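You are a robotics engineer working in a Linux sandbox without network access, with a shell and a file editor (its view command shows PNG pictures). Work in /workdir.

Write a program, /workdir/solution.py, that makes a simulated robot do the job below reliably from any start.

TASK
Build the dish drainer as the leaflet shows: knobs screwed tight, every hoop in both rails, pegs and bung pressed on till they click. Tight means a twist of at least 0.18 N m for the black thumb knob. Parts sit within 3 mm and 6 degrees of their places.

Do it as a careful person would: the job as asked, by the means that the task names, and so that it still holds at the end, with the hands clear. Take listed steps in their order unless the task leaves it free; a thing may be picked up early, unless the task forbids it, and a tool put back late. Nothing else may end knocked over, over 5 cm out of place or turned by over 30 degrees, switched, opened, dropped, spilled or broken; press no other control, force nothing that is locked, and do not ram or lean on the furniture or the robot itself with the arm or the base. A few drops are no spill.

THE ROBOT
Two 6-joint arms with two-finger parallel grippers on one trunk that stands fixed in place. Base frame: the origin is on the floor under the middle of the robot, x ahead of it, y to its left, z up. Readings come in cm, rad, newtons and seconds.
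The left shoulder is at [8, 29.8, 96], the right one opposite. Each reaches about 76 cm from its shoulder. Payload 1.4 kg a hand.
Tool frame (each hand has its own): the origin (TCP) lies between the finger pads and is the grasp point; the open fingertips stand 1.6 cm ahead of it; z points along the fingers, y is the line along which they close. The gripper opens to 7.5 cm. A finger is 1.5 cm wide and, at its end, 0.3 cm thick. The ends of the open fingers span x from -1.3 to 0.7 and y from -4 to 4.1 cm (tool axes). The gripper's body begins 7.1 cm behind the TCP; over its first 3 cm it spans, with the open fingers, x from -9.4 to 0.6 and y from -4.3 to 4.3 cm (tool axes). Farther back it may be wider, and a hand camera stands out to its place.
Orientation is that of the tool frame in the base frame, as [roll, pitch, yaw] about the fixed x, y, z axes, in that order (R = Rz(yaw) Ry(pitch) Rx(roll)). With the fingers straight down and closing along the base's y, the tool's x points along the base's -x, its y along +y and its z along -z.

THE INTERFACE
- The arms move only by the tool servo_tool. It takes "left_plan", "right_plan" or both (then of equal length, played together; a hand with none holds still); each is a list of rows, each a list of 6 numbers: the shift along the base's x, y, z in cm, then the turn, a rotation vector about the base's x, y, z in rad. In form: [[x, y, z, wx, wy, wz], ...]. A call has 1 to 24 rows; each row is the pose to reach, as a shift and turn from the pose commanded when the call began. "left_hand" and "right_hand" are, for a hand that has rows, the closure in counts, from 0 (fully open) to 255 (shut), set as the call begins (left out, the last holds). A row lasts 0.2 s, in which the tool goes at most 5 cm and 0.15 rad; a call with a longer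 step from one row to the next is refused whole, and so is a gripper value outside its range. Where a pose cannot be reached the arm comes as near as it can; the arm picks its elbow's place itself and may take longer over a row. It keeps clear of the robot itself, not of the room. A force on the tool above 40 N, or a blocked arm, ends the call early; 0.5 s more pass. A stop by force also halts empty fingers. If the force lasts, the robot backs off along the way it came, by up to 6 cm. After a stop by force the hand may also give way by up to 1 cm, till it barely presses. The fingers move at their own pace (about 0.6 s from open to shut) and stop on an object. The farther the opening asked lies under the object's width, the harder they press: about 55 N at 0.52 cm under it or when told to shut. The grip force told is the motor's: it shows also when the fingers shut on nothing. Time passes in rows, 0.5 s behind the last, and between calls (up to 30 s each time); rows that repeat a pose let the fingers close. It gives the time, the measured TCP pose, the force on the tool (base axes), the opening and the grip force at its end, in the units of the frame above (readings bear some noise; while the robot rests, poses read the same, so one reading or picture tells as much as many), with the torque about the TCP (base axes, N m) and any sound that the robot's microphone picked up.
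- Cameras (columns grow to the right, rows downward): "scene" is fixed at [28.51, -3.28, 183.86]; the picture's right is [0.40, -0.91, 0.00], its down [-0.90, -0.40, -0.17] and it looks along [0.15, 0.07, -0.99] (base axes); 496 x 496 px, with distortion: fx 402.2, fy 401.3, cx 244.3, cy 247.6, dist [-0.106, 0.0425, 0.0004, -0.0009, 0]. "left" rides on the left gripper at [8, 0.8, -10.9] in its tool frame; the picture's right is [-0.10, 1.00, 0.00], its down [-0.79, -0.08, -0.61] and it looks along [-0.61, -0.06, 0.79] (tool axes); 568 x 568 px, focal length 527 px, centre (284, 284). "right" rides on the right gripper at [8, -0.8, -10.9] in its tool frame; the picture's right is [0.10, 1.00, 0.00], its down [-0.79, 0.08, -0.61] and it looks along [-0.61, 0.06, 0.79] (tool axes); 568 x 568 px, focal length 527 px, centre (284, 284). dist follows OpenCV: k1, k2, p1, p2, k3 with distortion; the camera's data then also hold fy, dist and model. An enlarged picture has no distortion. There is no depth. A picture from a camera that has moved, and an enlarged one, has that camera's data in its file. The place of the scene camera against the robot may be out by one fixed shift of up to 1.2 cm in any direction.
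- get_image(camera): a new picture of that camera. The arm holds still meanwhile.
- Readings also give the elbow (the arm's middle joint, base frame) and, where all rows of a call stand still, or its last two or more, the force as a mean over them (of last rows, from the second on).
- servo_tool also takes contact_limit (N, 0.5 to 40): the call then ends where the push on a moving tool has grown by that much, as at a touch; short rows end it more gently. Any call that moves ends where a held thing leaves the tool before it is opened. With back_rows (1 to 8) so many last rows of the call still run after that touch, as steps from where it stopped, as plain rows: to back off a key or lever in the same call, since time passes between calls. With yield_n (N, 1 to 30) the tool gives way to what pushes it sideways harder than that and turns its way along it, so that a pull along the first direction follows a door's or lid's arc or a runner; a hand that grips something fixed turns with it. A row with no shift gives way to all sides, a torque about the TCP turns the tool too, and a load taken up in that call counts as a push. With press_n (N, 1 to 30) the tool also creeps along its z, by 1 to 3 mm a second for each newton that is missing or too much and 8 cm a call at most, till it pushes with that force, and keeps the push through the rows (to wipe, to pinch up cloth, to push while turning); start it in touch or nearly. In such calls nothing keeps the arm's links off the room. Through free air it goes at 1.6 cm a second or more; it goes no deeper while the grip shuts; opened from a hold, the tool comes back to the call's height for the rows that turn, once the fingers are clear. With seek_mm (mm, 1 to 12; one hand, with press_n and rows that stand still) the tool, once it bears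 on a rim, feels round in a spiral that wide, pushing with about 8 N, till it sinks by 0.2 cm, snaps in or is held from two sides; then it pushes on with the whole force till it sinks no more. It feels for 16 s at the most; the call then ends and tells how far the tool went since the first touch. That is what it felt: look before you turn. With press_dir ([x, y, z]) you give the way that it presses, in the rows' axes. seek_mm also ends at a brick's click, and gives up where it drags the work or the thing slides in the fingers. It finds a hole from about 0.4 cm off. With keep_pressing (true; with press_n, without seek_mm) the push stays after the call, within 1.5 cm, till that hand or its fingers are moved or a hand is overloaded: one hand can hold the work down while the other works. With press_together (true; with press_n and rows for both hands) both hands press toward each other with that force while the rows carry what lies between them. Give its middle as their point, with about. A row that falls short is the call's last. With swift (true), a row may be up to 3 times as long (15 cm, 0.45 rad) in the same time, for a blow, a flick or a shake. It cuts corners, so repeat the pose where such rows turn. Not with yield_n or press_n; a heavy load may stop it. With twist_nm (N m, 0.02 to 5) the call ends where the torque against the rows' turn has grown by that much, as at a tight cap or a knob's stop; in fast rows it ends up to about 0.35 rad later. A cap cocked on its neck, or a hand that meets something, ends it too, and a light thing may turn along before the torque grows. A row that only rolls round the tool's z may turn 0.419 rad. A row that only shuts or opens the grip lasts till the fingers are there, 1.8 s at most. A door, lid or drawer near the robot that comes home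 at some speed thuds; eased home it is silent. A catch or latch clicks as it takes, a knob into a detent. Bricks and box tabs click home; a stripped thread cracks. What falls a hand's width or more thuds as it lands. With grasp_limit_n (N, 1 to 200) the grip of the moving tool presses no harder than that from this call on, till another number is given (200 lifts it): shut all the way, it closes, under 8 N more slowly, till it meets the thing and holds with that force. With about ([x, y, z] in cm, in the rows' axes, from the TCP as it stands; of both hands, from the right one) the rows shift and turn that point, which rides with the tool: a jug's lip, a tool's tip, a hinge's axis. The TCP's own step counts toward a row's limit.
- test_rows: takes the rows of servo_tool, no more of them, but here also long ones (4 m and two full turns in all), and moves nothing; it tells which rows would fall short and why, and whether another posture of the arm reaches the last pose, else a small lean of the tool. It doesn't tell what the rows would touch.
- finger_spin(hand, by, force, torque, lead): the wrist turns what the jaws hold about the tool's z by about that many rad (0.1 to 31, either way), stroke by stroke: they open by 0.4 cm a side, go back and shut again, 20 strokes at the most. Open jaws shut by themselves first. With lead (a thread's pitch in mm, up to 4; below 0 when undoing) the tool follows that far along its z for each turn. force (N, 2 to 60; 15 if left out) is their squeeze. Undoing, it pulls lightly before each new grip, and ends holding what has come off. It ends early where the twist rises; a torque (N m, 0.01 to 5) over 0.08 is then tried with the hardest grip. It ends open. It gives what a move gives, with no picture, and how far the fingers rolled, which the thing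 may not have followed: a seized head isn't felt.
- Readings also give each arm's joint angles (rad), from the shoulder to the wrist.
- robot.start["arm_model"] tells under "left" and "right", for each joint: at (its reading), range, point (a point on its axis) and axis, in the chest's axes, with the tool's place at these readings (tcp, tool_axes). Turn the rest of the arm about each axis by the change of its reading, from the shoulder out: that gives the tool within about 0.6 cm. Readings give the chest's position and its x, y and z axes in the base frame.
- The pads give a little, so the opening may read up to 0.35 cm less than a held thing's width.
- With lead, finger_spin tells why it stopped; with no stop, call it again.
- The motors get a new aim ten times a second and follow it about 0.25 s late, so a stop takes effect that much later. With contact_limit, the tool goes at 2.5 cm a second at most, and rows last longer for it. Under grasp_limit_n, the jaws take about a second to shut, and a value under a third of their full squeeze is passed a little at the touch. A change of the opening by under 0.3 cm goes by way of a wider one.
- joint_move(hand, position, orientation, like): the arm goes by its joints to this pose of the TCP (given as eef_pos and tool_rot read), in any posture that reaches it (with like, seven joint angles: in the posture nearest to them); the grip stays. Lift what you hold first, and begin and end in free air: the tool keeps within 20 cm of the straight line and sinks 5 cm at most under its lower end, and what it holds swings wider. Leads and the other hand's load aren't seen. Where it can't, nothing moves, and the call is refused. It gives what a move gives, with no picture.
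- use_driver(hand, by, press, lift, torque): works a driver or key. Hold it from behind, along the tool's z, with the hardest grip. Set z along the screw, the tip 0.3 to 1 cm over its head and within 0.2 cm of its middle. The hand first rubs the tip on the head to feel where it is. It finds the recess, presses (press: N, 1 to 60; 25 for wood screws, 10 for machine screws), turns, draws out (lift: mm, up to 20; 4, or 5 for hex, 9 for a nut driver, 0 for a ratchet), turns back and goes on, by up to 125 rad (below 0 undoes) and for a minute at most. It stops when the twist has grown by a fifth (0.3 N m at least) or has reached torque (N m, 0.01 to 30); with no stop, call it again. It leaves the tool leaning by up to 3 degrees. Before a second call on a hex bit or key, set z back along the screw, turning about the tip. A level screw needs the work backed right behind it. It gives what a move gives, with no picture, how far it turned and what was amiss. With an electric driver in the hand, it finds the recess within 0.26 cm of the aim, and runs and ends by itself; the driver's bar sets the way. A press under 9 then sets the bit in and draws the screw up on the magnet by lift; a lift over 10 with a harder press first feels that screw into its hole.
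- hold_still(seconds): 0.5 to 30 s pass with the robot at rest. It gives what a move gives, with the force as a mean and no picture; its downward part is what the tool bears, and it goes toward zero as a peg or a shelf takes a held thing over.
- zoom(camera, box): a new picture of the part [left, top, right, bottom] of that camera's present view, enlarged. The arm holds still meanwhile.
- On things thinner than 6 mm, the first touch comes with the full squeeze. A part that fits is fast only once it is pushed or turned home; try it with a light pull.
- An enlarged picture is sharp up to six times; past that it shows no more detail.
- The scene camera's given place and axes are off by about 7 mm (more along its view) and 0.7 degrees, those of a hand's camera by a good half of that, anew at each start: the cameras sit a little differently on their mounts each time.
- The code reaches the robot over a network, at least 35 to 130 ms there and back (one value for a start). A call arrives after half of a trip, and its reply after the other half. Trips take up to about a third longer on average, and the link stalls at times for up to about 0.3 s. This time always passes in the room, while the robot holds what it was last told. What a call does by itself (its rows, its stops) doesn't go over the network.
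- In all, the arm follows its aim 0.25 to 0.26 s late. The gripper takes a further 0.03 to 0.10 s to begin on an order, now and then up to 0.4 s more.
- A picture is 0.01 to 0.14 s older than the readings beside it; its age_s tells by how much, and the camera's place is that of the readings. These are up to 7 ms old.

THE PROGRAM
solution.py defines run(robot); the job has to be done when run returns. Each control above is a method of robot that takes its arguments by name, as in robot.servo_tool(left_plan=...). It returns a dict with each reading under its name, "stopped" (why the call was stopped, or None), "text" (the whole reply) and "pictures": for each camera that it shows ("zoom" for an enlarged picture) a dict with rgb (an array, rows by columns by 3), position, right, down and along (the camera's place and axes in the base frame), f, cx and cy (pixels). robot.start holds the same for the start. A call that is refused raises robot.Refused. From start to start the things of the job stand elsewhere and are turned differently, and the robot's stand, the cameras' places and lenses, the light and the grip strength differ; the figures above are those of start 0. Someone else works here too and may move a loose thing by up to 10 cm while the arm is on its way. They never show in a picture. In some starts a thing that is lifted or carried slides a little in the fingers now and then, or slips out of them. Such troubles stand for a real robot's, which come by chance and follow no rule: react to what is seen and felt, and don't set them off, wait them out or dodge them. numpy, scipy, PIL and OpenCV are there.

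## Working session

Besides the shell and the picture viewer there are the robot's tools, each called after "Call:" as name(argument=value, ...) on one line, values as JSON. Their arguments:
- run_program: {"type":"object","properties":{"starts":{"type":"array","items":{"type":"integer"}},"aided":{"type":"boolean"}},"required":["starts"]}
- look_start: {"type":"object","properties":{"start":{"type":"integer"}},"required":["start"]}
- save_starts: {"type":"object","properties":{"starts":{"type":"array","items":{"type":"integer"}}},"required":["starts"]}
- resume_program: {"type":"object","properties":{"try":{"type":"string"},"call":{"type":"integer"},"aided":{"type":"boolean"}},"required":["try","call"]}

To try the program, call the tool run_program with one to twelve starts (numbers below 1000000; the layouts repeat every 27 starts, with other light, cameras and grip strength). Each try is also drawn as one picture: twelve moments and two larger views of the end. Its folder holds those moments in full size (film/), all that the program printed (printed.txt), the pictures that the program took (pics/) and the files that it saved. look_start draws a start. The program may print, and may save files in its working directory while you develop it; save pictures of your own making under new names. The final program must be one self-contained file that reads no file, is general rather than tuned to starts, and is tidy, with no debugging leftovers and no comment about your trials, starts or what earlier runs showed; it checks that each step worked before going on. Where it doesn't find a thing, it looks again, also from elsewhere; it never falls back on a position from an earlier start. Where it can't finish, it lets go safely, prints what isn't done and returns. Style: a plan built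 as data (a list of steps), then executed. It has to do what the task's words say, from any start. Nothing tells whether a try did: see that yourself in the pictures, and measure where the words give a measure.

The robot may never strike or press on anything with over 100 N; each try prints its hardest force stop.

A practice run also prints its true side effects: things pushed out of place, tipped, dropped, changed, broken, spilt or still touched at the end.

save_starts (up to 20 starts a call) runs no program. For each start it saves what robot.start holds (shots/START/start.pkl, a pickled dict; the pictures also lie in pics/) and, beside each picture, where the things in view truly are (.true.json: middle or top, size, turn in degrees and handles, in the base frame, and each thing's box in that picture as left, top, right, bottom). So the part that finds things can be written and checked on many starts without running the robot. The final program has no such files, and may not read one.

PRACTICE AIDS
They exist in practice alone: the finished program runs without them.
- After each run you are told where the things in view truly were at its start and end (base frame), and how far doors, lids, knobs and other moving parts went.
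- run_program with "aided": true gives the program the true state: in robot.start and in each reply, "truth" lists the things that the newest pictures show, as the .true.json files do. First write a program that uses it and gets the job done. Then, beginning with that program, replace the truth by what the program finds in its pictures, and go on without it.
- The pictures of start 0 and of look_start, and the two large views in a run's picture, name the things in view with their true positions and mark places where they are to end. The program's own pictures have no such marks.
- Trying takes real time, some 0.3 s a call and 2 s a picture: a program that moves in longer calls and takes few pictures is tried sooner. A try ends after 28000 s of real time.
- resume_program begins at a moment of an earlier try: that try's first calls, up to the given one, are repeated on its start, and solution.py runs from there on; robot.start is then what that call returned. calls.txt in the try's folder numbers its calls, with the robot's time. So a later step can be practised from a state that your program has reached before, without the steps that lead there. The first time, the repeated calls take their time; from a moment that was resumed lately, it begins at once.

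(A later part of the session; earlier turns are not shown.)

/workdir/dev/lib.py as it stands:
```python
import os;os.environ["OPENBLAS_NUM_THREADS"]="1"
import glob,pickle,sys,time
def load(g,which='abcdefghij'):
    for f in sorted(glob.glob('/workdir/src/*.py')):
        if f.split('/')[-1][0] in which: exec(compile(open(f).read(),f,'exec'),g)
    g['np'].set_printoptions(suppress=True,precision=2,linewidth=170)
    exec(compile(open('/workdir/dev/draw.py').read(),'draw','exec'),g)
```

Call:
run_program(starts=[4,31,28,29,30,33,34,35,37,38,40,43], aided=true)

```text
start 4: the program ran to its end; ended at 2255 s after 1086 calls; force stops 0; side effects: none; picture: runs/028_start4/film.png
truly, at the start (base frame, cm): drainer base middle [52.2, 6.2, 76.5], turned -90.0 degrees; beech rail middle [28.9, 15.3, 75.7], turned -79.0 degrees; beech rail middle [37.7, 11.2, 75.7], turned -90.0 degrees; wire hoop middle [35.2, 37.2, 80.2], turned -90.0 degrees; wire hoop middle [39.8, 37.2, 80.2], turned -90.0 degrees; wire hoop middle [44.4, 37.2, 80.2], turned -90.0 degrees; wire hoop middle [49.0, 37.2, 80.2], turned -90.0 degrees; wire hoop middle [53.6, 37.2, 80.2], turned -90.0 degrees; wire hoop middle [58.2, 37.1, 80.2], turned -90.0 degrees; cutlery cup middle [63.9, -21.9, 78.7], turned -98.0 degrees; cutlery divider middle [53.8, -19.1, 79.6], turned 138.0 degrees; black thumb knob middle [34.6, -8.1, 75.6], turned -124.0 degrees; black thumb knob middle [25.6, -21.5, 75.3], turned 84.0 degrees; black thumb knob middle [28.8, -26.9, 75.6], turned -152.0 degrees; black thumb knob middle [28.1, -32.5, 75.6], turned -44.0 degrees; glass peg middle [47.5, -44.0, 78.7], turned 148.0 degrees
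truly, at the end (base frame, cm): drainer base middle [39.2, 4.3, 76.5], turned -92.0 degrees; beech rail middle [44.4, 9.7, 76.3], turned -92.0 degrees; beech rail middle [34.4, 10.0, 76.3], turned -92.0 degrees; wire hoop middle [39.2, 2.5, 80.4], turned 178.0 degrees; wire hoop middle [39.2, 5.4, 80.4], turned 178.0 degrees; wire hoop middle [39.3, 8.4, 80.4], turned 178.0 degrees; wire hoop middle [39.4, 11.4, 80.4], turned 178.0 degrees; wire hoop middle [39.5, 14.5, 80.4], turned 178.0 degrees; wire hoop middle [39.6, 17.4, 80.4], turned 178.0 degrees; cutlery cup middle [43.8, -10.5, 79.3], turned -117.0 degrees; cutlery divider middle [43.8, -10.5, 80.6], turned 89.0 degrees; black thumb knob middle [44.0, -1.9, 78.2], turned -44.0 degrees; black thumb knob middle [34.0, -1.5, 78.2], turned 44.0 degrees; black thumb knob middle [44.8, 21.1, 78.2], turned -95.0 degrees; black thumb knob middle [34.8, 21.5, 78.2], turned -28.0 degrees; glass peg middle [32.9, -12.1, 80.0], turned 171.0 degrees
mount rail 1: the rail does not go in
The dish drainer is built.
calls 1086 pics 276 sim 2255.3 real 2637 cpu 198

start 31: the program ran to its end; ended at 2630 s after 1211 calls; force stops 0; side effects: none; picture: runs/028_start31/film.png
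truly, at the start (base frame, cm): drainer base middle [52.2, 6.2, 76.5], turned -90.0 degrees; beech rail middle [28.9, 15.3, 75.7], turned -79.0 degrees; beech rail middle [37.7, 11.2, 75.7], turned -90.0 degrees; wire hoop middle [35.2, 37.2, 80.2], turned -90.0 degrees; wire hoop middle [39.8, 37.2, 80.2], turned -90.0 degrees; wire hoop middle [44.4, 37.2, 80.2], turned -90.0 degrees; wire hoop middle [49.0, 37.2, 80.2], turned -90.0 degrees; wire hoop middle [53.6, 37.2, 80.2], turned -90.0 degrees; wire hoop middle [58.2, 37.1, 80.2], turned -90.0 degrees; cutlery cup middle [63.9, -21.9, 78.7], turned -98.0 degrees; cutlery divider middle [53.8, -19.1, 79.6], turned 138.0 degrees; black thumb knob middle [34.6, -8.1, 75.6], turned -124.0 degrees; black thumb knob middle [25.6, -21.5, 75.3], turned 84.0 degrees; black thumb knob middle [28.8, -26.9, 75.6], turned -152.0 degrees; black thumb knob middle [28.1, -32.5, 75.6], turned -44.0 degrees; glass peg middle [47.5, -44.0, 78.7], turned 148.0 degrees
truly, at the end (base frame, cm): drainer base middle [38.4, 4.7, 76.5], turned -96.0 degrees; beech rail middle [34.0, 10.7, 76.3], turned -96.0 degrees; beech rail middle [43.9, 9.6, 76.3], turned -96.0 degrees; wire hoop middle [38.1, 2.4, 80.4], turned 174.0 degrees; wire hoop middle [38.4, 5.7, 80.4], turned 174.0 degrees; wire hoop middle [38.8, 8.7, 80.4], turned 174.0 degrees; wire hoop middle [39.1, 11.7, 80.4], turned 174.0 degrees; wire hoop middle [39.4, 14.7, 80.4], turned 174.0 degrees; wire hoop middle [39.8, 17.7, 80.4], turned 174.0 degrees; cutlery cup middle [41.9, -10.4, 79.3], turned -90.0 degrees; cutlery divider middle [41.8, -10.5, 80.6], turned 85.0 degrees; black thumb knob middle [42.7, -1.9, 78.2], turned -30.0 degrees; black thumb knob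 middle [32.7, -0.8, 78.2], turned -85.0 degrees; black thumb knob middle [45.2, 21.0, 78.2], turned -116.0 degrees; black thumb knob middle [35.3, 22.1, 78.2], turned 105.0 degrees; glass peg middle [30.8, -11.1, 80.0], turned 157.0 degrees
mount divider 1: the divider does not go down
mount peg 1: the peg does not go in
mount peg 3: the peg does not go in
mount peg 3: the peg does not go in
The dish drainer is built.
calls 1211 pics 315 sim 2629.5 real 3362 cpu 206

start 28: the program ran to its end; ended at 1152 s after 593 calls; force stops 0; side effects: drainer knob3 is still touched; picture: runs/028_start28/film.png
truly, at the start (base frame, cm): drainer base middle [57.0, 11.0, 76.5], turned -90.0 degrees; beech rail middle [36.5, 16.0, 75.7], turned -90.0 degrees; beech rail middle [42.5, 16.0, 75.7], turned -90.0 degrees; wire hoop middle [39.8, 42.0, 80.2], turned -90.0 degrees; wire hoop middle [44.4, 42.0, 80.2], turned -90.0 degrees; wire hoop middle [49.0, 42.0, 80.2], turned -90.0 degrees; wire hoop middle [53.6, 42.0, 80.2], turned -90.0 degrees; wire hoop middle [58.2, 42.0, 80.2], turned -90.0 degrees; wire hoop middle [62.8, 42.0, 80.2], turned -90.0 degrees; cutlery cup middle [50.2, -28.5, 78.7], turned 69.0 degrees; cutlery divider middle [40.1, -17.3, 79.6], turned -80.0 degrees; black thumb knob middle [44.0, 0.1, 75.6], turned 155.0 degrees; black thumb knob middle [43.2, -26.5, 75.6], turned -113.0 degrees; black thumb knob middle [40.8, -32.4, 74.9], turned -110.0 degrees; black thumb knob middle [39.2, -8.9, 75.6], turned 57.0 degrees; glass peg middle [33.5, -24.4, 79.4], turned -169.0 degrees
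truly, at the end (base frame, cm): drainer base middle [41.0, 13.5, 76.5], turned -92.0 degrees; beech rail middle [46.1, 18.9, 76.3], turned -92.0 degrees; beech rail middle [36.1, 19.2, 76.3], turned -92.0 degrees; wire hoop middle [39.8, 42.0, 80.2], turned -90.0 degrees; wire hoop middle [44.4, 42.0, 80.2], turned -90.0 degrees; wire hoop middle [49.0, 42.0, 80.2], turned -90.0 degrees; wire hoop middle [53.6, 42.0, 80.2], turned -90.0 degrees; wire hoop middle [58.2, 42.0, 80.2], turned -90.0 degrees; wire hoop middle [62.8, 42.0, 80.2], turned -90.0 degrees; cutlery cup middle [50.2, -28.5, 78.7], turned 69.0 degrees; cutlery divider middle [40.1, -17.3, 79.6], turned -80.0 degrees; black thumb knob middle [43.1, -37.1, 74.9], turned 121.0 degrees; black thumb knob middle [46.5, 30.4, 78.2], turned -91.0 degrees; black thumb knob middle [36.5, 30.7, 78.2], turned -122.0 degrees; black thumb knob middle [50.5, -34.9, 108.8], turned -63.0 degrees; glass peg middle [33.5, -24.4, 79.4], turned -169.0 degrees
mount knob 3: the right arm has no clear way
mount knob 3: the right arm has no clear way
mount knob 3: the right arm has no clear way
mount knob 3: the right arm has no clear way
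mount knob 3: the right arm has no clear way
take the hands away: the right arm has no clear way
take the hands away: the right arm has no clear way
take the hands away: the right arm has no clear way
take the hands away: the right arm has no clear way
take the hands away: the right arm has no clear way
Not done: mount knob 3, mount knob 4, mount bung 1, mount hoop 1, mount hoop 2, mount hoop 3, mount hoop 4, mount hoop 5, mount hoop 6, mount cup 1, mount divider 1, mount peg 1, mount peg 2, mount peg 3
calls 593 pics 142 sim 1151.8 real 1417 cpu 120

start 29: the program ran to its end; ended at 1672 s after 803 calls; force stops 0; side effects: none; picture: runs/028_start29/film.png
truly, at the start (base frame, cm): drainer base middle [60.9, 3.4, 76.5], turned -90.0 degrees; beech rail middle [37.4, 12.8, 75.7], turned -96.0 degrees; beech rail middle [46.4, 8.4, 75.7], turned -90.0 degrees; wire hoop middle [43.7, 34.4, 80.2], turned -90.0 degrees; wire hoop middle [48.3, 34.4, 80.2], turned -90.0 degrees; wire hoop middle [52.9, 34.4, 80.2], turned -90.0 degrees; wire hoop middle [57.5, 34.4, 80.2], turned -90.0 degrees; wire hoop middle [62.1, 34.4, 80.2], turned -90.0 degrees; wire hoop middle [66.7, 34.4, 80.2], turned -90.0 degrees; cutlery cup middle [74.4, -25.9, 78.5], turned -151.0 degrees; cutlery divider middle [61.3, -28.5, 79.6], turned 41.0 degrees; black thumb knob middle [48.0, -15.6, 75.6], turned -17.0 degrees; black thumb knob middle [43.2, -18.2, 75.6], turned 16.0 degrees; black thumb knob middle [37.6, -11.5, 75.6], turned -84.0 degrees; black thumb knob middle [54.9, -19.8, 75.6], turned -169.0 degrees; glass peg middle [38.5, -31.6, 79.4], turned -58.0 degrees
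truly, at the end (base frame, cm): drainer base middle [44.1, -6.0, 76.5], turned -93.0 degrees; beech rail middle [39.4, -0.2, 76.3], turned -93.0 degrees; beech rail middle [49.4, -0.8, 76.3], turned -93.0 degrees; wire hoop middle [43.7, 34.4, 80.2], turned -90.0 degrees; wire hoop middle [48.3, 34.4, 80.2], turned -90.0 degrees; wire hoop middle [52.9, 34.4, 80.2], turned -90.0 degrees; wire hoop middle [57.5, 34.4, 80.2], turned -90.0 degrees; wire hoop middle [62.1, 34.4, 80.2], turned -90.0 degrees; wire hoop middle [66.7, 34.4, 80.2], turned -90.0 degrees; cutlery cup middle [74.4, -25.9, 78.5], turned -151.0 degrees; cutlery divider middle [61.3, -28.5, 79.6], turned 41.0 degrees; black thumb knob middle [47.0, -39.8, 74.9], turned -7.0 degrees; black thumb knob middle [40.0, 11.2, 78.2], turned 15.0 degrees; black thumb knob middle [39.8, -39.4, 74.9], turned -39.0 degrees; black thumb knob middle [50.0, 10.7, 78.2], turned -64.0 degrees; glass peg middle [38.5, -31.6, 79.4], turned -58.0 degrees
mount knob 3: the knob does not go in
mount knob 3: the knob does not go in
mount knob 3: the knob does not go in
mount knob 3: the knob does not go in
mount knob 3: the knob does not go in
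Not done: mount knob 3, mount knob 4, mount bung 1, mount hoop 1, mount hoop 2, mount hoop 3, mount hoop 4, mount hoop 5, mount hoop 6, mount cup 1, mount divider 1, mount peg 1, mount peg 2, mount peg 3
calls 803 pics 196 sim 1671.6 real 1905 cpu 155

start 30: the program ran to its end; ended at 1647 s after 813 calls; force stops 0; side effects: none; picture: runs/028_start30/film.png
truly, at the start (base frame, cm): drainer base middle [57.0, 11.0, 76.5], turned -90.0 degrees; beech rail middle [31.0, 17.0, 75.0], turned -91.0 degrees; beech rail middle [42.5, 16.0, 75.7], turned -90.0 degrees; wire hoop middle [39.8, 42.0, 80.2], turned -90.0 degrees; wire hoop middle [44.4, 42.0, 80.2], turned -90.0 degrees; wire hoop middle [49.0, 42.0, 80.2], turned -90.0 degrees; wire hoop middle [53.6, 42.0, 80.2], turned -90.0 degrees; wire hoop middle [58.2, 42.0, 80.2], turned -90.0 degrees; wire hoop middle [62.8, 42.0, 80.2], turned -90.0 degrees; cutlery cup middle [42.1, -2.9, 78.7], turned -2.0 degrees; cutlery divider middle [38.4, -15.3, 79.6], turned 20.0 degrees; black thumb knob middle [60.4, -27.0, 75.6], turned -96.0 degrees; black thumb knob middle [38.7, -36.4, 74.9], turned -125.0 degrees; black thumb knob middle [70.0, -16.8, 75.2], turned 129.0 degrees; black thumb knob middle [30.9, -8.4, 75.3], turned -89.0 degrees; glass peg middle [46.5, -36.4, 75.1], turned 0.0 degrees
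truly, at the end (base frame, cm): drainer base middle [40.7, 12.1, 76.5], turned -92.0 degrees; beech rail middle [35.9, 17.7, 76.3], turned -92.0 degrees; beech rail middle [45.9, 17.4, 76.3], turned -92.0 degrees; wire hoop middle [39.8, 42.0, 80.2], turned -90.0 degrees; wire hoop middle [44.4, 42.0, 80.2], turned -90.0 degrees; wire hoop middle [49.0, 42.0, 80.2], turned -90.0 degrees; wire hoop middle [53.6, 42.0, 80.2], turned -90.0 degrees; wire hoop middle [58.2, 42.0, 80.2], turned -90.0 degrees; wire hoop middle [62.8, 42.0, 80.2], turned -90.0 degrees; cutlery cup middle [42.5, -26.2, 78.7], turned -32.0 degrees; cutlery divider middle [38.4, -15.3, 79.6], turned 20.0 degrees; black thumb knob middle [45.5, 5.9, 78.2], turned -84.0 degrees; black thumb knob middle [36.3, 29.2, 78.2], turned -115.0 degrees; black thumb knob middle [70.0, -16.8, 75.2], turned 129.0 degrees; black thumb knob middle [46.3, 28.9, 78.2], turned 129.0 degrees; glass peg middle [46.5, -36.4, 75.1], turned 0.0 degrees
bring the base within reach: the left arm was stopped: stopped in row 1 (left hand): the held thing left the tool; the commanded pose is now the measured one
mount rail 1: the rail does not go in
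mount knob 1: the right arm has no clear way
mount knob 4: the knob cannot be gripped where it lies
mount knob 4: the knob cannot be gripped where it lies
mount knob 4: the knob cannot be gripped where it lies
mount knob 4: the knob cannot be gripped where it lies
mount knob 4: the knob cannot be gripped where it lies
Not done: mount knob 4, mount bung 1, mount hoop 1, mount hoop 2, mount hoop 3, mount hoop 4, mount hoop 5, mount hoop 6, mount cup 1, mount divider 1, mount peg 1, mount peg 2, mount peg 3
calls 813 pics 198 sim 1646.5 real 1825 cpu 165

start 33: the program ran to its end; ended at 1873 s after 861 calls; force stops 0; side effects: none; picture: runs/028_start33/film.png
truly, at the start (base frame, cm): drainer base middle [52.0, -4.0, 76.5], turned -90.0 degrees; beech rail middle [27.3, 7.8, 75.6], turned 84.0 degrees; beech rail middle [37.5, 1.0, 75.7], turned -90.0 degrees; wire hoop middle [34.8, 27.0, 80.2], turned -90.0 degrees; wire hoop middle [39.4, 27.0, 80.2], turned -90.0 degrees; wire hoop middle [44.0, 27.0, 80.2], turned -90.0 degrees; wire hoop middle [48.6, 27.0, 80.2], turned -90.0 degrees; wire hoop middle [53.2, 27.0, 80.2], turned -90.0 degrees; wire hoop middle [57.8, 27.0, 80.2], turned -90.0 degrees; cutlery cup middle [55.4, -53.2, 78.0], turned 51.0 degrees; cutlery divider middle [29.9, -13.8, 79.6], turned -61.0 degrees; black thumb knob middle [39.4, -40.1, 75.6], turned -90.0 degrees; black thumb knob middle [61.0, -38.4, 75.6], turned -158.0 degrees; black thumb knob middle [33.9, -36.4, 75.6], turned -44.0 degrees; black thumb knob middle [25.9, -22.5, 74.9], turned 33.0 degrees; glass peg middle [55.6, -38.9, 79.4], turned -8.0 degrees
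truly, at the end (base frame, cm): drainer base middle [43.2, -4.5, 76.5], turned -90.0 degrees; beech rail middle [48.2, 1.0, 76.3], turned 90.0 degrees; beech rail middle [38.2, 1.0, 76.3], turned -90.0 degrees; wire hoop middle [34.8, 27.0, 80.2], turned -90.0 degrees; wire hoop middle [39.4, 27.0, 80.2], turned -90.0 degrees; wire hoop middle [44.0, 27.0, 80.2], turned -90.0 degrees; wire hoop middle [48.6, 27.0, 80.2], turned -90.0 degrees; wire hoop middle [53.2, 27.0, 80.2], turned -90.0 degrees; wire hoop middle [57.8, 27.0, 80.2], turned -90.0 degrees; cutlery cup middle [55.4, -53.2, 78.0], turned 51.0 degrees; cutlery divider middle [42.9, -29.6, 79.6], turned -134.0 degrees; black thumb knob middle [38.3, -34.2, 75.6], turned -157.0 degrees; black thumb knob middle [61.0, -38.4, 75.6], turned -158.0 degrees; black thumb knob middle [38.2, 12.5, 78.2], turned -18.0 degrees; black thumb knob middle [48.2, 12.5, 78.2], turned -55.0 degrees; glass peg middle [55.6, -38.9, 79.4], turned -8.0 degrees
mount rail 1: the left arm was stopped: stopped in row 2 (left hand): the held thing left the tool; the commanded pose is now the measured one
mount rail 1: the rail has moved
mount rail 2: the rail cannot be gripped where it lies
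mount rail 2: the rail cannot be gripped where it lies
mount rail 2: the rail cannot be gripped where it lies
mount rail 2: the rail cannot be gripped where it lies
mount knob 3: the knob does not go in
mount knob 3: the knob does not go in
mount knob 3: the knob does not go in
mount knob 3: the knob does not go in
mount knob 3: the knob does not go in
Not done: mount knob 3, mount knob 4, mount bung 1, mount hoop 1, mount hoop 2, mount hoop 3, mount hoop 4, mount hoop 5, mount hoop 6, mount cup 1, mount divider 1, mount peg 1, mount peg 2, mount peg 3
calls 861 pics 214 sim 1872.7 real 2088 cpu 213

start 34: the program ran to its end; ended at 703 s after 293 calls; force stops 0; side effects: none; picture: runs/028_start34/film.png
truly, at the start (base frame, cm): drainer base middle [54.4, 5.0, 76.5], turned -89.0 degrees; beech rail middle [31.5, 11.0, 75.7], turned -90.0 degrees; beech rail middle [37.5, 11.0, 75.7], turned -90.0 degrees; wire hoop middle [34.8, 37.0, 80.2], turned -90.0 degrees; wire hoop middle [39.4, 37.0, 80.2], turned -90.0 degrees; wire hoop middle [44.0, 37.0, 80.2], turned -90.0 degrees; wire hoop middle [48.6, 37.0, 80.2], turned -90.0 degrees; wire hoop middle [53.2, 37.0, 80.2], turned -90.0 degrees; wire hoop middle [57.8, 37.0, 80.2], turned -90.0 degrees; cutlery cup middle [65.4, -28.3, 78.5], turned -180.0 degrees; cutlery divider middle [44.4, -32.5, 79.6], turned 126.0 degrees; black thumb knob middle [26.5, 10.9, 74.9], turned -53.0 degrees; black thumb knob middle [31.0, -39.8, 74.9], turned -158.0 degrees; black thumb knob middle [39.0, -21.5, 75.6], turned -16.0 degrees; black thumb knob middle [26.0, -22.8, 74.9], turned -48.0 degrees; glass peg middle [37.4, -40.2, 78.7], turned -64.0 degrees
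truly, at the end (base frame, cm): drainer base middle [41.5, -2.6, 76.5], turned -89.0 degrees; beech rail middle [36.4, 2.9, 76.3], turned -89.0 degrees; beech rail middle [46.4, 3.0, 76.3], turned -89.0 degrees; wire hoop middle [34.8, 37.0, 80.2], turned -90.0 degrees; wire hoop middle [39.4, 37.0, 80.2], turned -90.0 degrees; wire hoop middle [44.0, 37.0, 80.2], turned -90.0 degrees; wire hoop middle [48.6, 37.0, 80.2], turned -90.0 degrees; wire hoop middle [53.2, 37.0, 80.2], turned -90.0 degrees; wire hoop middle [57.8, 37.0, 80.2], turned -90.0 degrees; cutlery cup middle [65.4, -28.3, 78.5], turned -180.0 degrees; cutlery divider middle [44.4, -32.5, 79.6], turned 126.0 degrees; black thumb knob middle [26.5, 10.9, 74.9], turned -53.0 degrees; black thumb knob middle [31.0, -39.8, 74.9], turned -158.0 degrees; black thumb knob middle [39.9, -29.2, 75.6], turned 77.0 degrees; black thumb knob middle [26.0, -22.8, 74.9], turned -48.0 degrees; glass peg middle [37.4, -40.2, 78.7], turned -64.0 degrees
mount knob 1: the knob cannot be gripped where it lies
mount knob 1: the knob cannot be gripped where it lies
mount knob 1: the knob cannot be gripped where it lies
mount knob 1: the knob cannot be gripped where it lies
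mount knob 1: the knob cannot be gripped where it lies
Not done: mount knob 1, mount knob 2, mount knob 3, mount knob 4, mount bung 1, mount hoop 1, mount hoop 2, mount hoop 3, mount hoop 4, mount hoop 5, mount hoop 6, mount cup 1, mount divider 1, mount peg 1, mount peg 2, mount peg 3
calls 293 pics 85 sim 702.5 real 967 cpu 110

start 35: the program ran to its end; ended at 2444 s after 1158 calls; force stops 0; side effects: none; picture: runs/028_start35/film.png
truly, at the start (base frame, cm): drainer base middle [57.1, 3.0, 76.5], turned -89.0 degrees; beech rail middle [36.5, 7.7, 75.7], turned -89.0 degrees; beech rail middle [42.5, 7.8, 75.7], turned -89.0 degrees; wire hoop middle [39.4, 33.8, 80.2], turned -89.0 degrees; wire hoop middle [44.0, 33.8, 80.2], turned -89.0 degrees; wire hoop middle [48.6, 33.9, 80.2], turned -89.0 degrees; wire hoop middle [53.2, 34.0, 80.2], turned -89.0 degrees; wire hoop middle [57.8, 34.0, 80.2], turned -89.0 degrees; wire hoop middle [62.4, 34.1, 80.2], turned -89.0 degrees; cutlery cup middle [37.7, -31.0, 78.7], turned -15.0 degrees; cutlery divider middle [54.8, -22.9, 79.6], turned -73.0 degrees; black thumb knob middle [32.3, -24.2, 75.2], turned 105.0 degrees; black thumb knob middle [43.4, -46.9, 74.9], turned 90.0 degrees; black thumb knob middle [31.3, -9.8, 74.9], turned -12.0 degrees; black thumb knob middle [56.7, -30.5, 75.6], turned 30.0 degrees; glass peg middle [36.0, -14.2, 79.4], turned 13.0 degrees
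truly, at the end (base frame, cm): drainer base middle [40.9, 0.5, 76.5], turned -92.0 degrees; beech rail middle [36.1, 6.2, 76.3], turned -92.0 degrees; beech rail middle [46.1, 5.8, 76.3], turned -92.0 degrees; wire hoop middle [40.8, -1.4, 80.4], turned 178.0 degrees; wire hoop middle [40.9, 1.6, 80.4], turned 178.0 degrees; wire hoop middle [41.0, 4.5, 80.4], turned 178.0 degrees; wire hoop middle [41.1, 7.5, 80.4], turned 178.0 degrees; wire hoop middle [41.2, 10.3, 80.4], turned 178.0 degrees; wire hoop middle [41.3, 13.5, 80.4], turned 178.0 degrees; cutlery cup middle [45.5, -14.3, 79.3], turned 5.0 degrees; cutlery divider middle [45.4, -14.2, 80.6], turned -92.0 degrees; black thumb knob middle [46.5, 17.3, 78.2], turned 105.0 degrees; black thumb knob middle [45.7, -5.7, 78.2], turned -166.0 degrees; black thumb knob middle [36.5, 17.7, 78.2], turned 37.0 degrees; black thumb knob middle [35.7, -5.3, 78.2], turned -104.0 degrees; glass peg middle [43.5, -27.8, 79.4], turned -17.0 degrees
mount knob 1: the fingers missed the knob
mount knob 1: the knob was not where it had been
mount knob 3: the knob does not go in
mount knob 3: the right arm was stopped: out of reach
mount peg 1: the peg has moved
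mount peg 1: the peg has moved
mount peg 1: the peg has moved
mount peg 1: the peg has moved
mount peg 1: the peg has moved
Not done: mount peg 1, mount peg 2, mount peg 3
calls 1158 pics 305 sim 2443.5 real 2712 cpu 231

start 37: the program ran to its end; ended at 2348 s after 1129 calls; force stops 0; side effects: none; picture: runs/028_start37/film.png
truly, at the start (base frame, cm): drainer base middle [52.0, 11.0, 76.5], turned -90.0 degrees; beech rail middle [31.5, 16.0, 75.7], turned -90.0 degrees; beech rail middle [37.5, 16.0, 75.7], turned -90.0 degrees; wire hoop middle [34.8, 42.0, 80.2], turned -90.0 degrees; wire hoop middle [39.4, 42.0, 80.2], turned -90.0 degrees; wire hoop middle [44.0, 42.0, 80.2], turned -90.0 degrees; wire hoop middle [48.6, 42.0, 80.2], turned -90.0 degrees; wire hoop middle [53.2, 42.0, 80.2], turned -90.0 degrees; wire hoop middle [57.8, 42.0, 80.2], turned -90.0 degrees; cutlery cup middle [33.7, -10.3, 78.7], turned -16.0 degrees; cutlery divider middle [48.0, -14.4, 79.6], turned -13.0 degrees; black thumb knob middle [27.0, 24.5, 75.2], turned -157.0 degrees; black thumb knob middle [48.1, -20.4, 75.6], turned -71.0 degrees; black thumb knob middle [26.1, -13.4, 74.9], turned -97.0 degrees; black thumb knob middle [28.9, -17.7, 75.6], turned -177.0 degrees; glass peg middle [41.8, -16.2, 79.4], turned 94.0 degrees
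truly, at the end (base frame, cm): drainer base middle [39.2, 9.6, 76.5], turned -93.0 degrees; beech rail middle [34.5, 15.4, 76.3], turned -93.0 degrees; beech rail middle [44.5, 14.8, 76.3], turned -93.0 degrees; wire hoop middle [39.1, 7.7, 80.4], turned 177.0 degrees; wire hoop middle [39.3, 10.7, 80.4], turned 177.0 degrees; wire hoop middle [39.4, 13.5, 80.4], turned 177.0 degrees; wire hoop middle [39.6, 16.3, 80.4], turned 177.0 degrees; wire hoop middle [39.7, 19.8, 80.4], turned 177.0 degrees; wire hoop middle [39.9, 22.8, 80.4], turned 177.0 degrees; cutlery cup middle [43.6, -5.3, 79.3], turned -31.0 degrees; cutlery divider middle [43.5, -5.4, 80.6], turned -4.0 degrees; black thumb knob middle [45.1, 26.3, 78.2], turned 71.0 degrees; black thumb knob middle [33.9, 3.9, 78.2], turned -20.0 degrees; black thumb knob middle [35.1, 26.8, 78.2], turned 164.0 degrees; black thumb knob middle [43.9, 3.3, 78.2], turned -168.0 degrees; glass peg middle [38.7, -1.2, 80.0], turned -152.0 degrees
mount peg 2: the peg was not where it had been
mount peg 2: the peg has moved
The dish drainer is built.
calls 1129 pics 294 sim 2348.2 real 2603 cpu 193

start 38: the program ran to its end; ended at 2439 s after 1076 calls; force stops 0; side effects: none; picture: runs/028_start38/film.png
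truly, at the start (base frame, cm): drainer base middle [52.0, 6.0, 76.5], turned -90.0 degrees; beech rail middle [31.5, 11.0, 75.7], turned -90.0 degrees; beech rail middle [37.5, 11.0, 75.7], turned -90.0 degrees; wire hoop middle [34.8, 37.0, 80.2], turned -90.0 degrees; wire hoop middle [39.4, 37.0, 80.2], turned -90.0 degrees; wire hoop middle [44.0, 37.0, 80.2], turned -90.0 degrees; wire hoop middle [48.6, 37.0, 80.2], turned -90.0 degrees; wire hoop middle [53.2, 37.0, 80.2], turned -90.0 degrees; wire hoop middle [57.8, 37.0, 80.2], turned -90.0 degrees; cutlery cup middle [50.1, -41.8, 78.0], turned 39.0 degrees; cutlery divider middle [48.7, -23.1, 79.6], turned -105.0 degrees; black thumb knob middle [26.9, 1.2, 75.2], turned -83.0 degrees; glass peg middle [32.7, -15.5, 79.4], turned -120.0 degrees; glass peg middle [31.8, -22.2, 79.4], turned -43.0 degrees; glass peg middle [70.4, -25.5, 75.1], turned -76.0 degrees; drain bung middle [39.4, -11.6, 75.7], turned 12.0 degrees
truly, at the end (base frame, cm): drainer base middle [36.4, 2.0, 76.5], turned -95.0 degrees; beech rail middle [31.9, 7.9, 76.3], turned -95.0 degrees; beech rail middle [41.9, 7.0, 76.3], turned -95.0 degrees; wire hoop middle [34.8, 37.0, 80.2], turned -90.0 degrees; wire hoop middle [39.4, 37.0, 80.2], turned -90.0 degrees; wire hoop middle [44.0, 37.0, 80.2], turned -90.0 degrees; wire hoop middle [48.6, 37.0, 80.2], turned -90.0 degrees; wire hoop middle [53.2, 37.0, 80.2], turned -90.0 degrees; wire hoop middle [57.8, 37.0, 80.2], turned -90.0 degrees; cutlery cup middle [50.1, -41.8, 78.0], turned 39.0 degrees; cutlery divider middle [48.7, -23.1, 79.6], turned -105.0 degrees; black thumb knob middle [41.4, -28.8, 75.6], turned -76.0 degrees; black thumb knob middle [32.9,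 19.3, 78.2], turned 169.0 degrees; black thumb knob middle [36.9, -26.1, 75.6], turned 177.0 degrees; black thumb knob middle [42.8, 18.5, 78.2], turned 5.0 degrees; glass peg middle [45.7, -30.7, 79.4], turned -144.0 degrees
mount knob 1: the knob has moved
mount knob 3: the knob cannot be gripped as it has to be
mount knob 3: the knob cannot be gripped as it has to be
mount knob 3: the knob cannot be gripped as it has to be
mount knob 3: the knob cannot be gripped as it has to be
mount knob 3: the knob cannot be gripped as it has to be
Not done: mount knob 3, mount knob 4, mount bung 1, mount hoop 1, mount hoop 2, mount hoop 3, mount hoop 4, mount hoop 5, mount hoop 6, mount cup 1, mount divider 1, mount peg 1, mount peg 2, mount peg 3
calls 1076 pics 277 sim 2438.9 real 2436 cpu 320

start 40: the program ran to its end; ended at 2684 s after 1261 calls; force stops 0; side effects: none; picture: runs/028_start40/film.png
truly, at the start (base frame, cm): drainer base middle [56.1, 5.2, 76.5], turned -89.0 degrees; beech rail middle [35.5, 9.9, 75.7], turned -89.0 degrees; beech rail middle [41.5, 10.0, 75.7], turned -89.0 degrees; wire hoop middle [38.5, 35.9, 80.2], turned -89.0 degrees; wire hoop middle [43.1, 36.0, 80.2], turned -89.0 degrees; wire hoop middle [47.7, 36.0, 80.2], turned -89.0 degrees; wire hoop middle [52.3, 36.1, 80.2], turned -89.0 degrees; wire hoop middle [56.9, 36.2, 80.2], turned -89.0 degrees; wire hoop middle [61.5, 36.2, 80.2], turned -89.0 degrees; cutlery cup middle [63.8, -21.6, 78.7], turned -89.0 degrees; cutlery divider middle [54.8, -28.8, 79.6], turned 17.0 degrees; black thumb knob middle [30.7, -16.7, 74.9], turned -120.0 degrees; black thumb knob middle [51.6, -43.5, 74.9], turned -48.0 degrees; black thumb knob middle [30.9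, -27.2, 75.3], turned -99.0 degrees; black thumb knob middle [45.6, -25.2, 75.6], turned -42.0 degrees; glass peg middle [65.3, -31.4, 79.4], turned 67.0 degrees
truly, at the end (base frame, cm): drainer base middle [43.4, -1.7, 76.5], turned -91.0 degrees; beech rail middle [38.5, 3.9, 76.3], turned -91.0 degrees; beech rail middle [48.5, 3.7, 76.3], turned -91.0 degrees; wire hoop middle [43.3, -3.9, 80.4], turned 179.0 degrees; wire hoop middle [43.4, -0.8, 80.4], turned 179.0 degrees; wire hoop middle [43.4, 2.3, 80.4], turned 180.0 degrees; wire hoop middle [43.5, 5.5, 80.4], turned 179.0 degrees; wire hoop middle [43.5, 8.3, 80.4], turned 179.0 degrees; wire hoop middle [43.6, 11.4, 80.4], turned 179.0 degrees; cutlery cup middle [48.4, -16.4, 79.3], turned -138.0 degrees; cutlery divider middle [48.4, -16.4, 80.6], turned 10.0 degrees; black thumb knob middle [38.7, 15.3, 78.2], turned -57.0 degrees; black thumb knob middle [38.3, -7.7, 78.2], turned 116.0 degrees; black thumb knob middle [48.3, -7.8, 78.2], turned 89.0 degrees; black thumb knob middle [48.7, 15.2, 78.2], turned -24.0 degrees; glass peg middle [37.4, -12.4, 80.0], turned 153.0 degrees
mount knob 3: the knob does not go in
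mount knob 4: the knob has moved
mount cup 1: the cup was not where it had been
mount divider 1: the base has moved
mount peg 3: the peg does not go in
mount peg 3: the peg does not go in
The dish drainer is built.
calls 1261 pics 331 sim 2684.0 real 3297 cpu 227

start 43: the program ran to its end; ended at 2402 s after 1081 calls; force stops 1, the hardest at 40 N; side effects: none; picture: runs/028_start43/film.png
truly, at the start (base frame, cm): drainer base middle [52.1, -1.0, 76.5], turned -90.0 degrees; beech rail middle [31.6, 3.9, 75.7], turned -90.0 degrees; beech rail middle [37.6, 3.9, 75.7], turned -90.0 degrees; wire hoop middle [34.9, 29.9, 80.2], turned -90.0 degrees; wire hoop middle [39.5, 30.0, 80.2], turned -90.0 degrees; wire hoop middle [44.1, 30.0, 80.2], turned -90.0 degrees; wire hoop middle [48.7, 30.0, 80.2], turned -90.0 degrees; wire hoop middle [53.3, 30.0, 80.2], turned -90.0 degrees; wire hoop middle [57.9, 30.0, 80.2], turned -90.0 degrees; cutlery cup middle [49.6, -26.4, 78.7], turned -14.0 degrees; cutlery divider middle [43.7, -47.1, 75.9], turned 28.0 degrees; black thumb knob middle [26.5, -1.4, 74.9], turned 144.0 degrees; black thumb knob middle [26.4, -34.9, 75.3], turned 93.0 degrees; black thumb knob middle [29.5, -23.5, 75.6], turned -162.0 degrees; black thumb knob middle [28.8, -17.2, 75.6], turned -171.0 degrees; glass peg middle [33.9, -35.5, 79.4], turned -90.0 degrees
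truly, at the end (base frame, cm): drainer base middle [42.9, -3.7, 76.5], turned -90.0 degrees; beech rail middle [37.9, 1.8, 76.3], turned -90.0 degrees; beech rail middle [47.9, 1.9, 76.3], turned -90.0 degrees; wire hoop middle [42.9, -5.8, 80.4], turned -180.0 degrees; wire hoop middle [42.9, -2.5, 80.4], turned -180.0 degrees; wire hoop middle [42.9, 0.4, 80.4], turned -179.0 degrees; wire hoop middle [42.9, 3.2, 80.4], turned -179.0 degrees; wire hoop middle [42.8, 6.5, 80.4], turned -180.0 degrees; wire hoop middle [42.9, 9.5, 80.4], turned -180.0 degrees; cutlery cup middle [50.6, -26.8, 78.7], turned 13.0 degrees; cutlery divider middle [43.7, -47.2, 75.9], turned 28.0 degrees; black thumb knob middle [47.9, 13.3, 78.2], turned -107.0 degrees; black thumb knob middle [48.0, -9.7, 78.2], turned 51.0 degrees; black thumb knob middle [38.0, -9.7, 78.2], turned 143.0 degrees; black thumb knob middle [37.9, 13.3, 78.2], turned -171.0 degrees; glass peg middle [49.5, -31.2, 79.4], turned -74.0 degrees
bring the base within reach: the right arm was stopped: stopped in row 10 (right hand): the force on the tool passed its limit at 40 N (the readings are from after the stop); the commanded pose is now the measured one
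mount knob 2: the knob has moved
mount cup 1: the cup has moved
mount cup 1: the cup was not where it had been
mount cup 1: the fingers missed the cup
mount cup 1: the cup was not where it had been
mount cup 1: the cup cannot be gripped where it lies
Not done: mount cup 1, mount divider 1, mount peg 1, mount peg 2, mount peg 3
calls 1081 pics 280 sim 2401.7 real 2563 cpu 238
```

```bash
cd /workdir; cut -c1-260 tmp/mock_all.txt | sed 's/The dish drainer is built./OK/'; cat dev/show.py dev/draw.py dev/off.py dev/at.py dev/tr.py
```

```text
0:1 sim 1103 cpu 38 puts 8 hits [] base [39. 13.] rows [16, 16, 30, 30] OK
1:1 sim 1156 cpu 42 puts 9 hits [] base [39. 13.] rows [16, 16, 30, 30] OK
2:1 sim 787 cpu 40 puts 11 hits [] base [42.9 -5.6] rows [30, 30, 30, 30] mount bung 1: the bung cannot be gripped where it lies | Not done: mount bung 1
4:1 sim 1199 cpu 45 puts 9 hits [] base [35.2  4.2] rows [30, 31, 30, 30] OK
5:1 sim 1193 cpu 68 puts 9 hits [] base [38.  0.] rows [23, 24, 29, 30] OK
6:1 sim 1084 cpu 61 puts 6 hits [] base [41. -7.] rows [29, 30, 30, 30] OK
7:1 sim 1118 cpu 101 puts 6 hits [] base [40.4 -5. ] rows [30, 30, 29, 30] mount peg 3: the peg cannot be gripped where it lies | Not done: mount peg 3
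8:1 sim 1117 cpu 103 puts 7 hits [] base [39.1  1. ] rows [30, 30, 29, 30] OK
10:1 sim 1151 cpu 97 puts 8 hits [309] base [37. 11.] rows [18, 20, 29, 30] OK
9:1 sim 1210 cpu 138 puts 9 hits [] base [36.9  0.3] rows [30, 31, 30, 30] OK
12:1 sim 1051 cpu 251 puts 5 hits [] base [35.2  3.5] rows [30, 31, 30, 31] OK
11:1 sim 1266 cpu 324 puts 10 hits [] base [37.  1.] rows [30, 31, 30, 30] OK
13:1 sim 1297 cpu 110 puts 12 hits [160] base [39.1 -1.8] rows [30, 30, 30, 30] OK
14:1 sim 1244 cpu 87 puts 10 hits [] base [40.7 -4.7] rows [30, 30, 29, 30] mount knob 4: the right arm has no clear way | OK
15:1 sim 1095 cpu 116 puts 7 hits [] base [37. 11.] rows [18, 20, 29, 30] OK
16:1 sim 1214 cpu 178 puts 11 hits [] base [43.1 -5. ] rows [30, 30, 29, 30] mount divider 1: the divider cannot be gripped where it lies | Not done: mount divider 1
0:2 sim 1149 cpu 127 puts 9 hits [] base [39. 13.] rows [16, 16, 30, 30] OK
1:2 sim 1153 cpu 96 puts 9 hits [] base [39. 13.] rows [16, 16, 30, 30] OK
2:2 sim 1275 cpu 87 puts 12 hits [] base [42.9 -5.6] rows [30, 30, 30, 30] OK
4:2 sim 1193 cpu 71 puts 9 hits [] base [39.2 -1.8] rows [30, 31, 30, 30] OK
5:2 sim 1311 cpu 61 puts 12 hits [] base [37.  1.] rows [19, 23, 30, 30] OK
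6:2 sim 1176 cpu 52 puts 8 hits [] base [41. -7.] rows [29, 30, 30, 30] OK
7:2 sim 1088 cpu 54 puts 6 hits [] base [40.4 -2. ] rows [30, 30, 30, 30] OK
8:2 sim 1241 cpu 65 puts 11 hits [315] base [41.1 -6. ] rows [29, 30, 30, 30] OK
9:2 sim 586 cpu 50 puts 6 hits [] base [34.9  4.3] rows [20, 21, 30] mount knob 4: the right arm has no clear way | Not done: mount knob 4
10:2 sim 1194 cpu 61 puts 9 hits [] base [37. 10.] rows [21, 20, 30, 30] OK
12:2 sim 1058 cpu 39 puts 6 hits [] base [35.2  3.5] rows [30, 31, 30, 31] OK
13:2 sim 1237 cpu 49 puts 11 hits [] base [39.1 -1.8] rows [30, 30, 30, 30] OK
11:2 sim 1732 cpu 193 puts 36 hits [] base [37.  1.] rows [30, 31] mount knob 3: the knob cannot be gripped as it has to be | Not done: mount knob 3
15:2 sim 1082 cpu 46 puts 7 hits [] base [37. 10.] rows [21, 20, 30, 30] OK
16:2 sim 1237 cpu 62 puts 10 hits [] base [43.1 -5. ] rows [30, 30, 29, 30] OK
14:2 sim 1942 cpu 335 puts 35 hits [] base [38.7 -0.7] rows [19, 20, 30, 30] mount bung 1: the bung cannot be gripped as it has to be | Not done: mount bung 1
# show.py run cols size pic[:fit,fit] ...
exec(open('/workdir/dev/off.py').read())
R=Run(sys.argv[1]);ims=[];n=int(sys.argv[3])
SH=dict(_SH,Assembly=Assembly([(BASE,np.eye(4))]+[(RAIL,s.pose) for s in SEATS[:2]]),MAT=MAT,LEAFLET=LEAFLET)
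for a in sys.argv[4:]:
    p,*fs=a.replace(':',',').split(',');crop=p.endswith('c');p=p.rstrip('c')
    v=R.pic(int(p));it=[(SH[R.fits[int(k)]['shape']],R.fits[int(k)]['pose'],c) for k,c in zip(fs,[(255,0,0),(0,255,0),(255,0,255)])]
    ims.append(cv2.resize(overlay(v,it,text=a,scale=3 if crop else 1,crop=crop and n),(n,n),interpolation=cv2.INTER_AREA))
sheet(ims,int(sys.argv[2]))
def overlay(view,items,bodies=(),scale=1,crop=False,text=''):
    im=cv2.resize(np.clip(view.rgb,0,255).astype(np.uint8),None,fx=scale,fy=scale,interpolation=cv2.INTER_CUBIC);U=[]
    for shape,T,col in items:
        P,N,c=shape.visible_edges(T,view,bodies);u=(view.project(P)+.5)*scale-.5;U.append(u)
        for a in u: cv2.circle(im,tuple(int(round(x*16)) for x in a),12,col,-1,cv2.LINE_AA,4)
    U=np.vstack(U) if U else []
    if crop and len(U):
        c=(U.min(0)+U.max(0))/2;r=int(min((U.max(0)-U.min(0)).max()*.6+12,im.shape[0]/2));c=np.clip(c,r,im.shape[0]-r).astype(int)
        im=im[c[1]-r:c[1]+r,c[0]-r:c[0]+r]
    if crop: im=cv2.resize(im,(crop,crop),interpolation=cv2.INTER_AREA)
    im=np.ascontiguousarray(im)
    if text: cv2.putText(im,text,(3,12),0,.42,(0,0,0),3);cv2.putText(im,text,(3,12),0,.42,(255,255,0),1)
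    return im
def sheet(ims,cols,path='/workdir/tmp/a.png'):
    ims=list(ims)
    while len(ims)%cols: ims.append(ims[0]*0)
    cv2.imwrite(path,np.vstack([np.hstack(ims[i:i+cols]) for i in range(0,len(ims),cols)])[...,::-1])
class Run:
    balance=1.
    def __init__(s,name):
        s.dir=sorted(glob.glob(f'/workdir/runs/{name}'))[-1];s.D=pickle.load(open(s.dir+'/log.pkl','rb'))
        s.files=sorted([f for f in glob.glob(s.dir+'/pics/*.png') if not f.split('/')[-1].startswith('000_')],key=lambda f:int(f.split('/')[-1].split('_')[0]))
        s.views=s.D['views'];s.fits=s.D['fits']
    def view(s,k):
        v=s.views[k]
        return View(dict(v,rgb=cv2.imread(s.files[v['n']])[...,::-1]),v['camera'],[(Solid(p),T,m) for p,T,m in v['hidden']],v.get('balance',s.balance))
    def pic(s,n): return s.view(max(k for k,v in enumerate(s.views) if v['n']==n))
def six(v): return np.asarray(v)*[1,1,1,57.3,57.3,57.3]
# offline: b=offline('012_start9',130)
import sys;sys.path.insert(0,'/workdir/dev')
from lib import *
load(globals())
import base64,pickle as _pk
_h=open('/workdir/dev/harness.py').read()
_D={}
exec(_h[_h.index('def _nm'):_h.index('def fit(')]);exec(_h[_h.index('_SH='):_h.index('def checkpoint')]);exec(_h[_h.index('def restore'):_h.index('_run=run')])
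def offline(name,n):
    R=Run(name);rd=[m[3] for m in R.D['moves'] if m[0]<=n][-1]
    class Rob:
        start=rd
        class Refused(Exception): pass
    b=restore(globals().get('Builder',Handler),Rob(),base64.b64encode(open(f'{R.dir}/cp_{n}.pkl','rb').read()))
    return b,R
def plot(b,extra=(),path='/workdir/tmp/a.png'):
    im=np.full((420,780,3),255,np.uint8);px=lambda P:np.c_[390-P[:,1]*6,(85-P[:,0])*6].astype(np.int32)
    def poly(P,c,t=1): cv2.polylines(im,[cv2.convexHull(px(P))],True,c,t)
    poly(b.mat.points,(255,150,100))
    for s in b.furniture.values(): poly(s.points,(150,150,150))
    for t in b.things:
        for s in t.shape.solids: poly(apply(t.pose,s.points),(0,0,0))
    for P in extra: poly(P,(0,0,255))
    cv2.imwrite(path,im)
# at.py run call... : both arms' poses at calls
import sys,pickle,numpy as np
np.set_printoptions(suppress=True,precision=2,linewidth=220)
D=pickle.load(open(f'/workdir/runs/{sys.argv[1]}/log.pkl','rb'))
for n in map(int,sys.argv[2:]):
    m=[m for m in D['moves'] if m[0]<=n][-1];r=m[3]
    for s in('left','right'): print(m[0],s[0],np.array(r[s+'_eef_pos']),np.array(r[s+'_tool_rot']),'q',np.delete(r[s+'_joint angles'],2),'elb',np.array(r[s+'_elbow']))
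# tr.py run name [from to]: truth changes
import sys,pickle,numpy as np
D=pickle.load(open(f'/workdir/runs/{sys.argv[1]}/log.pkl','rb'));seen=set()
for c,p,T in D['truth']:
    for t in (T if isinstance(T,list) else sum([v if isinstance(v,list) else [v] for v in T.values()],[])):
        if sys.argv[2] in str(t.get('name',t)):
            k=str({a:b for a,b in t.items() if 'box' not in a and a!='name'})
            if k not in seen: seen.add(k);print(c,p,k)
```

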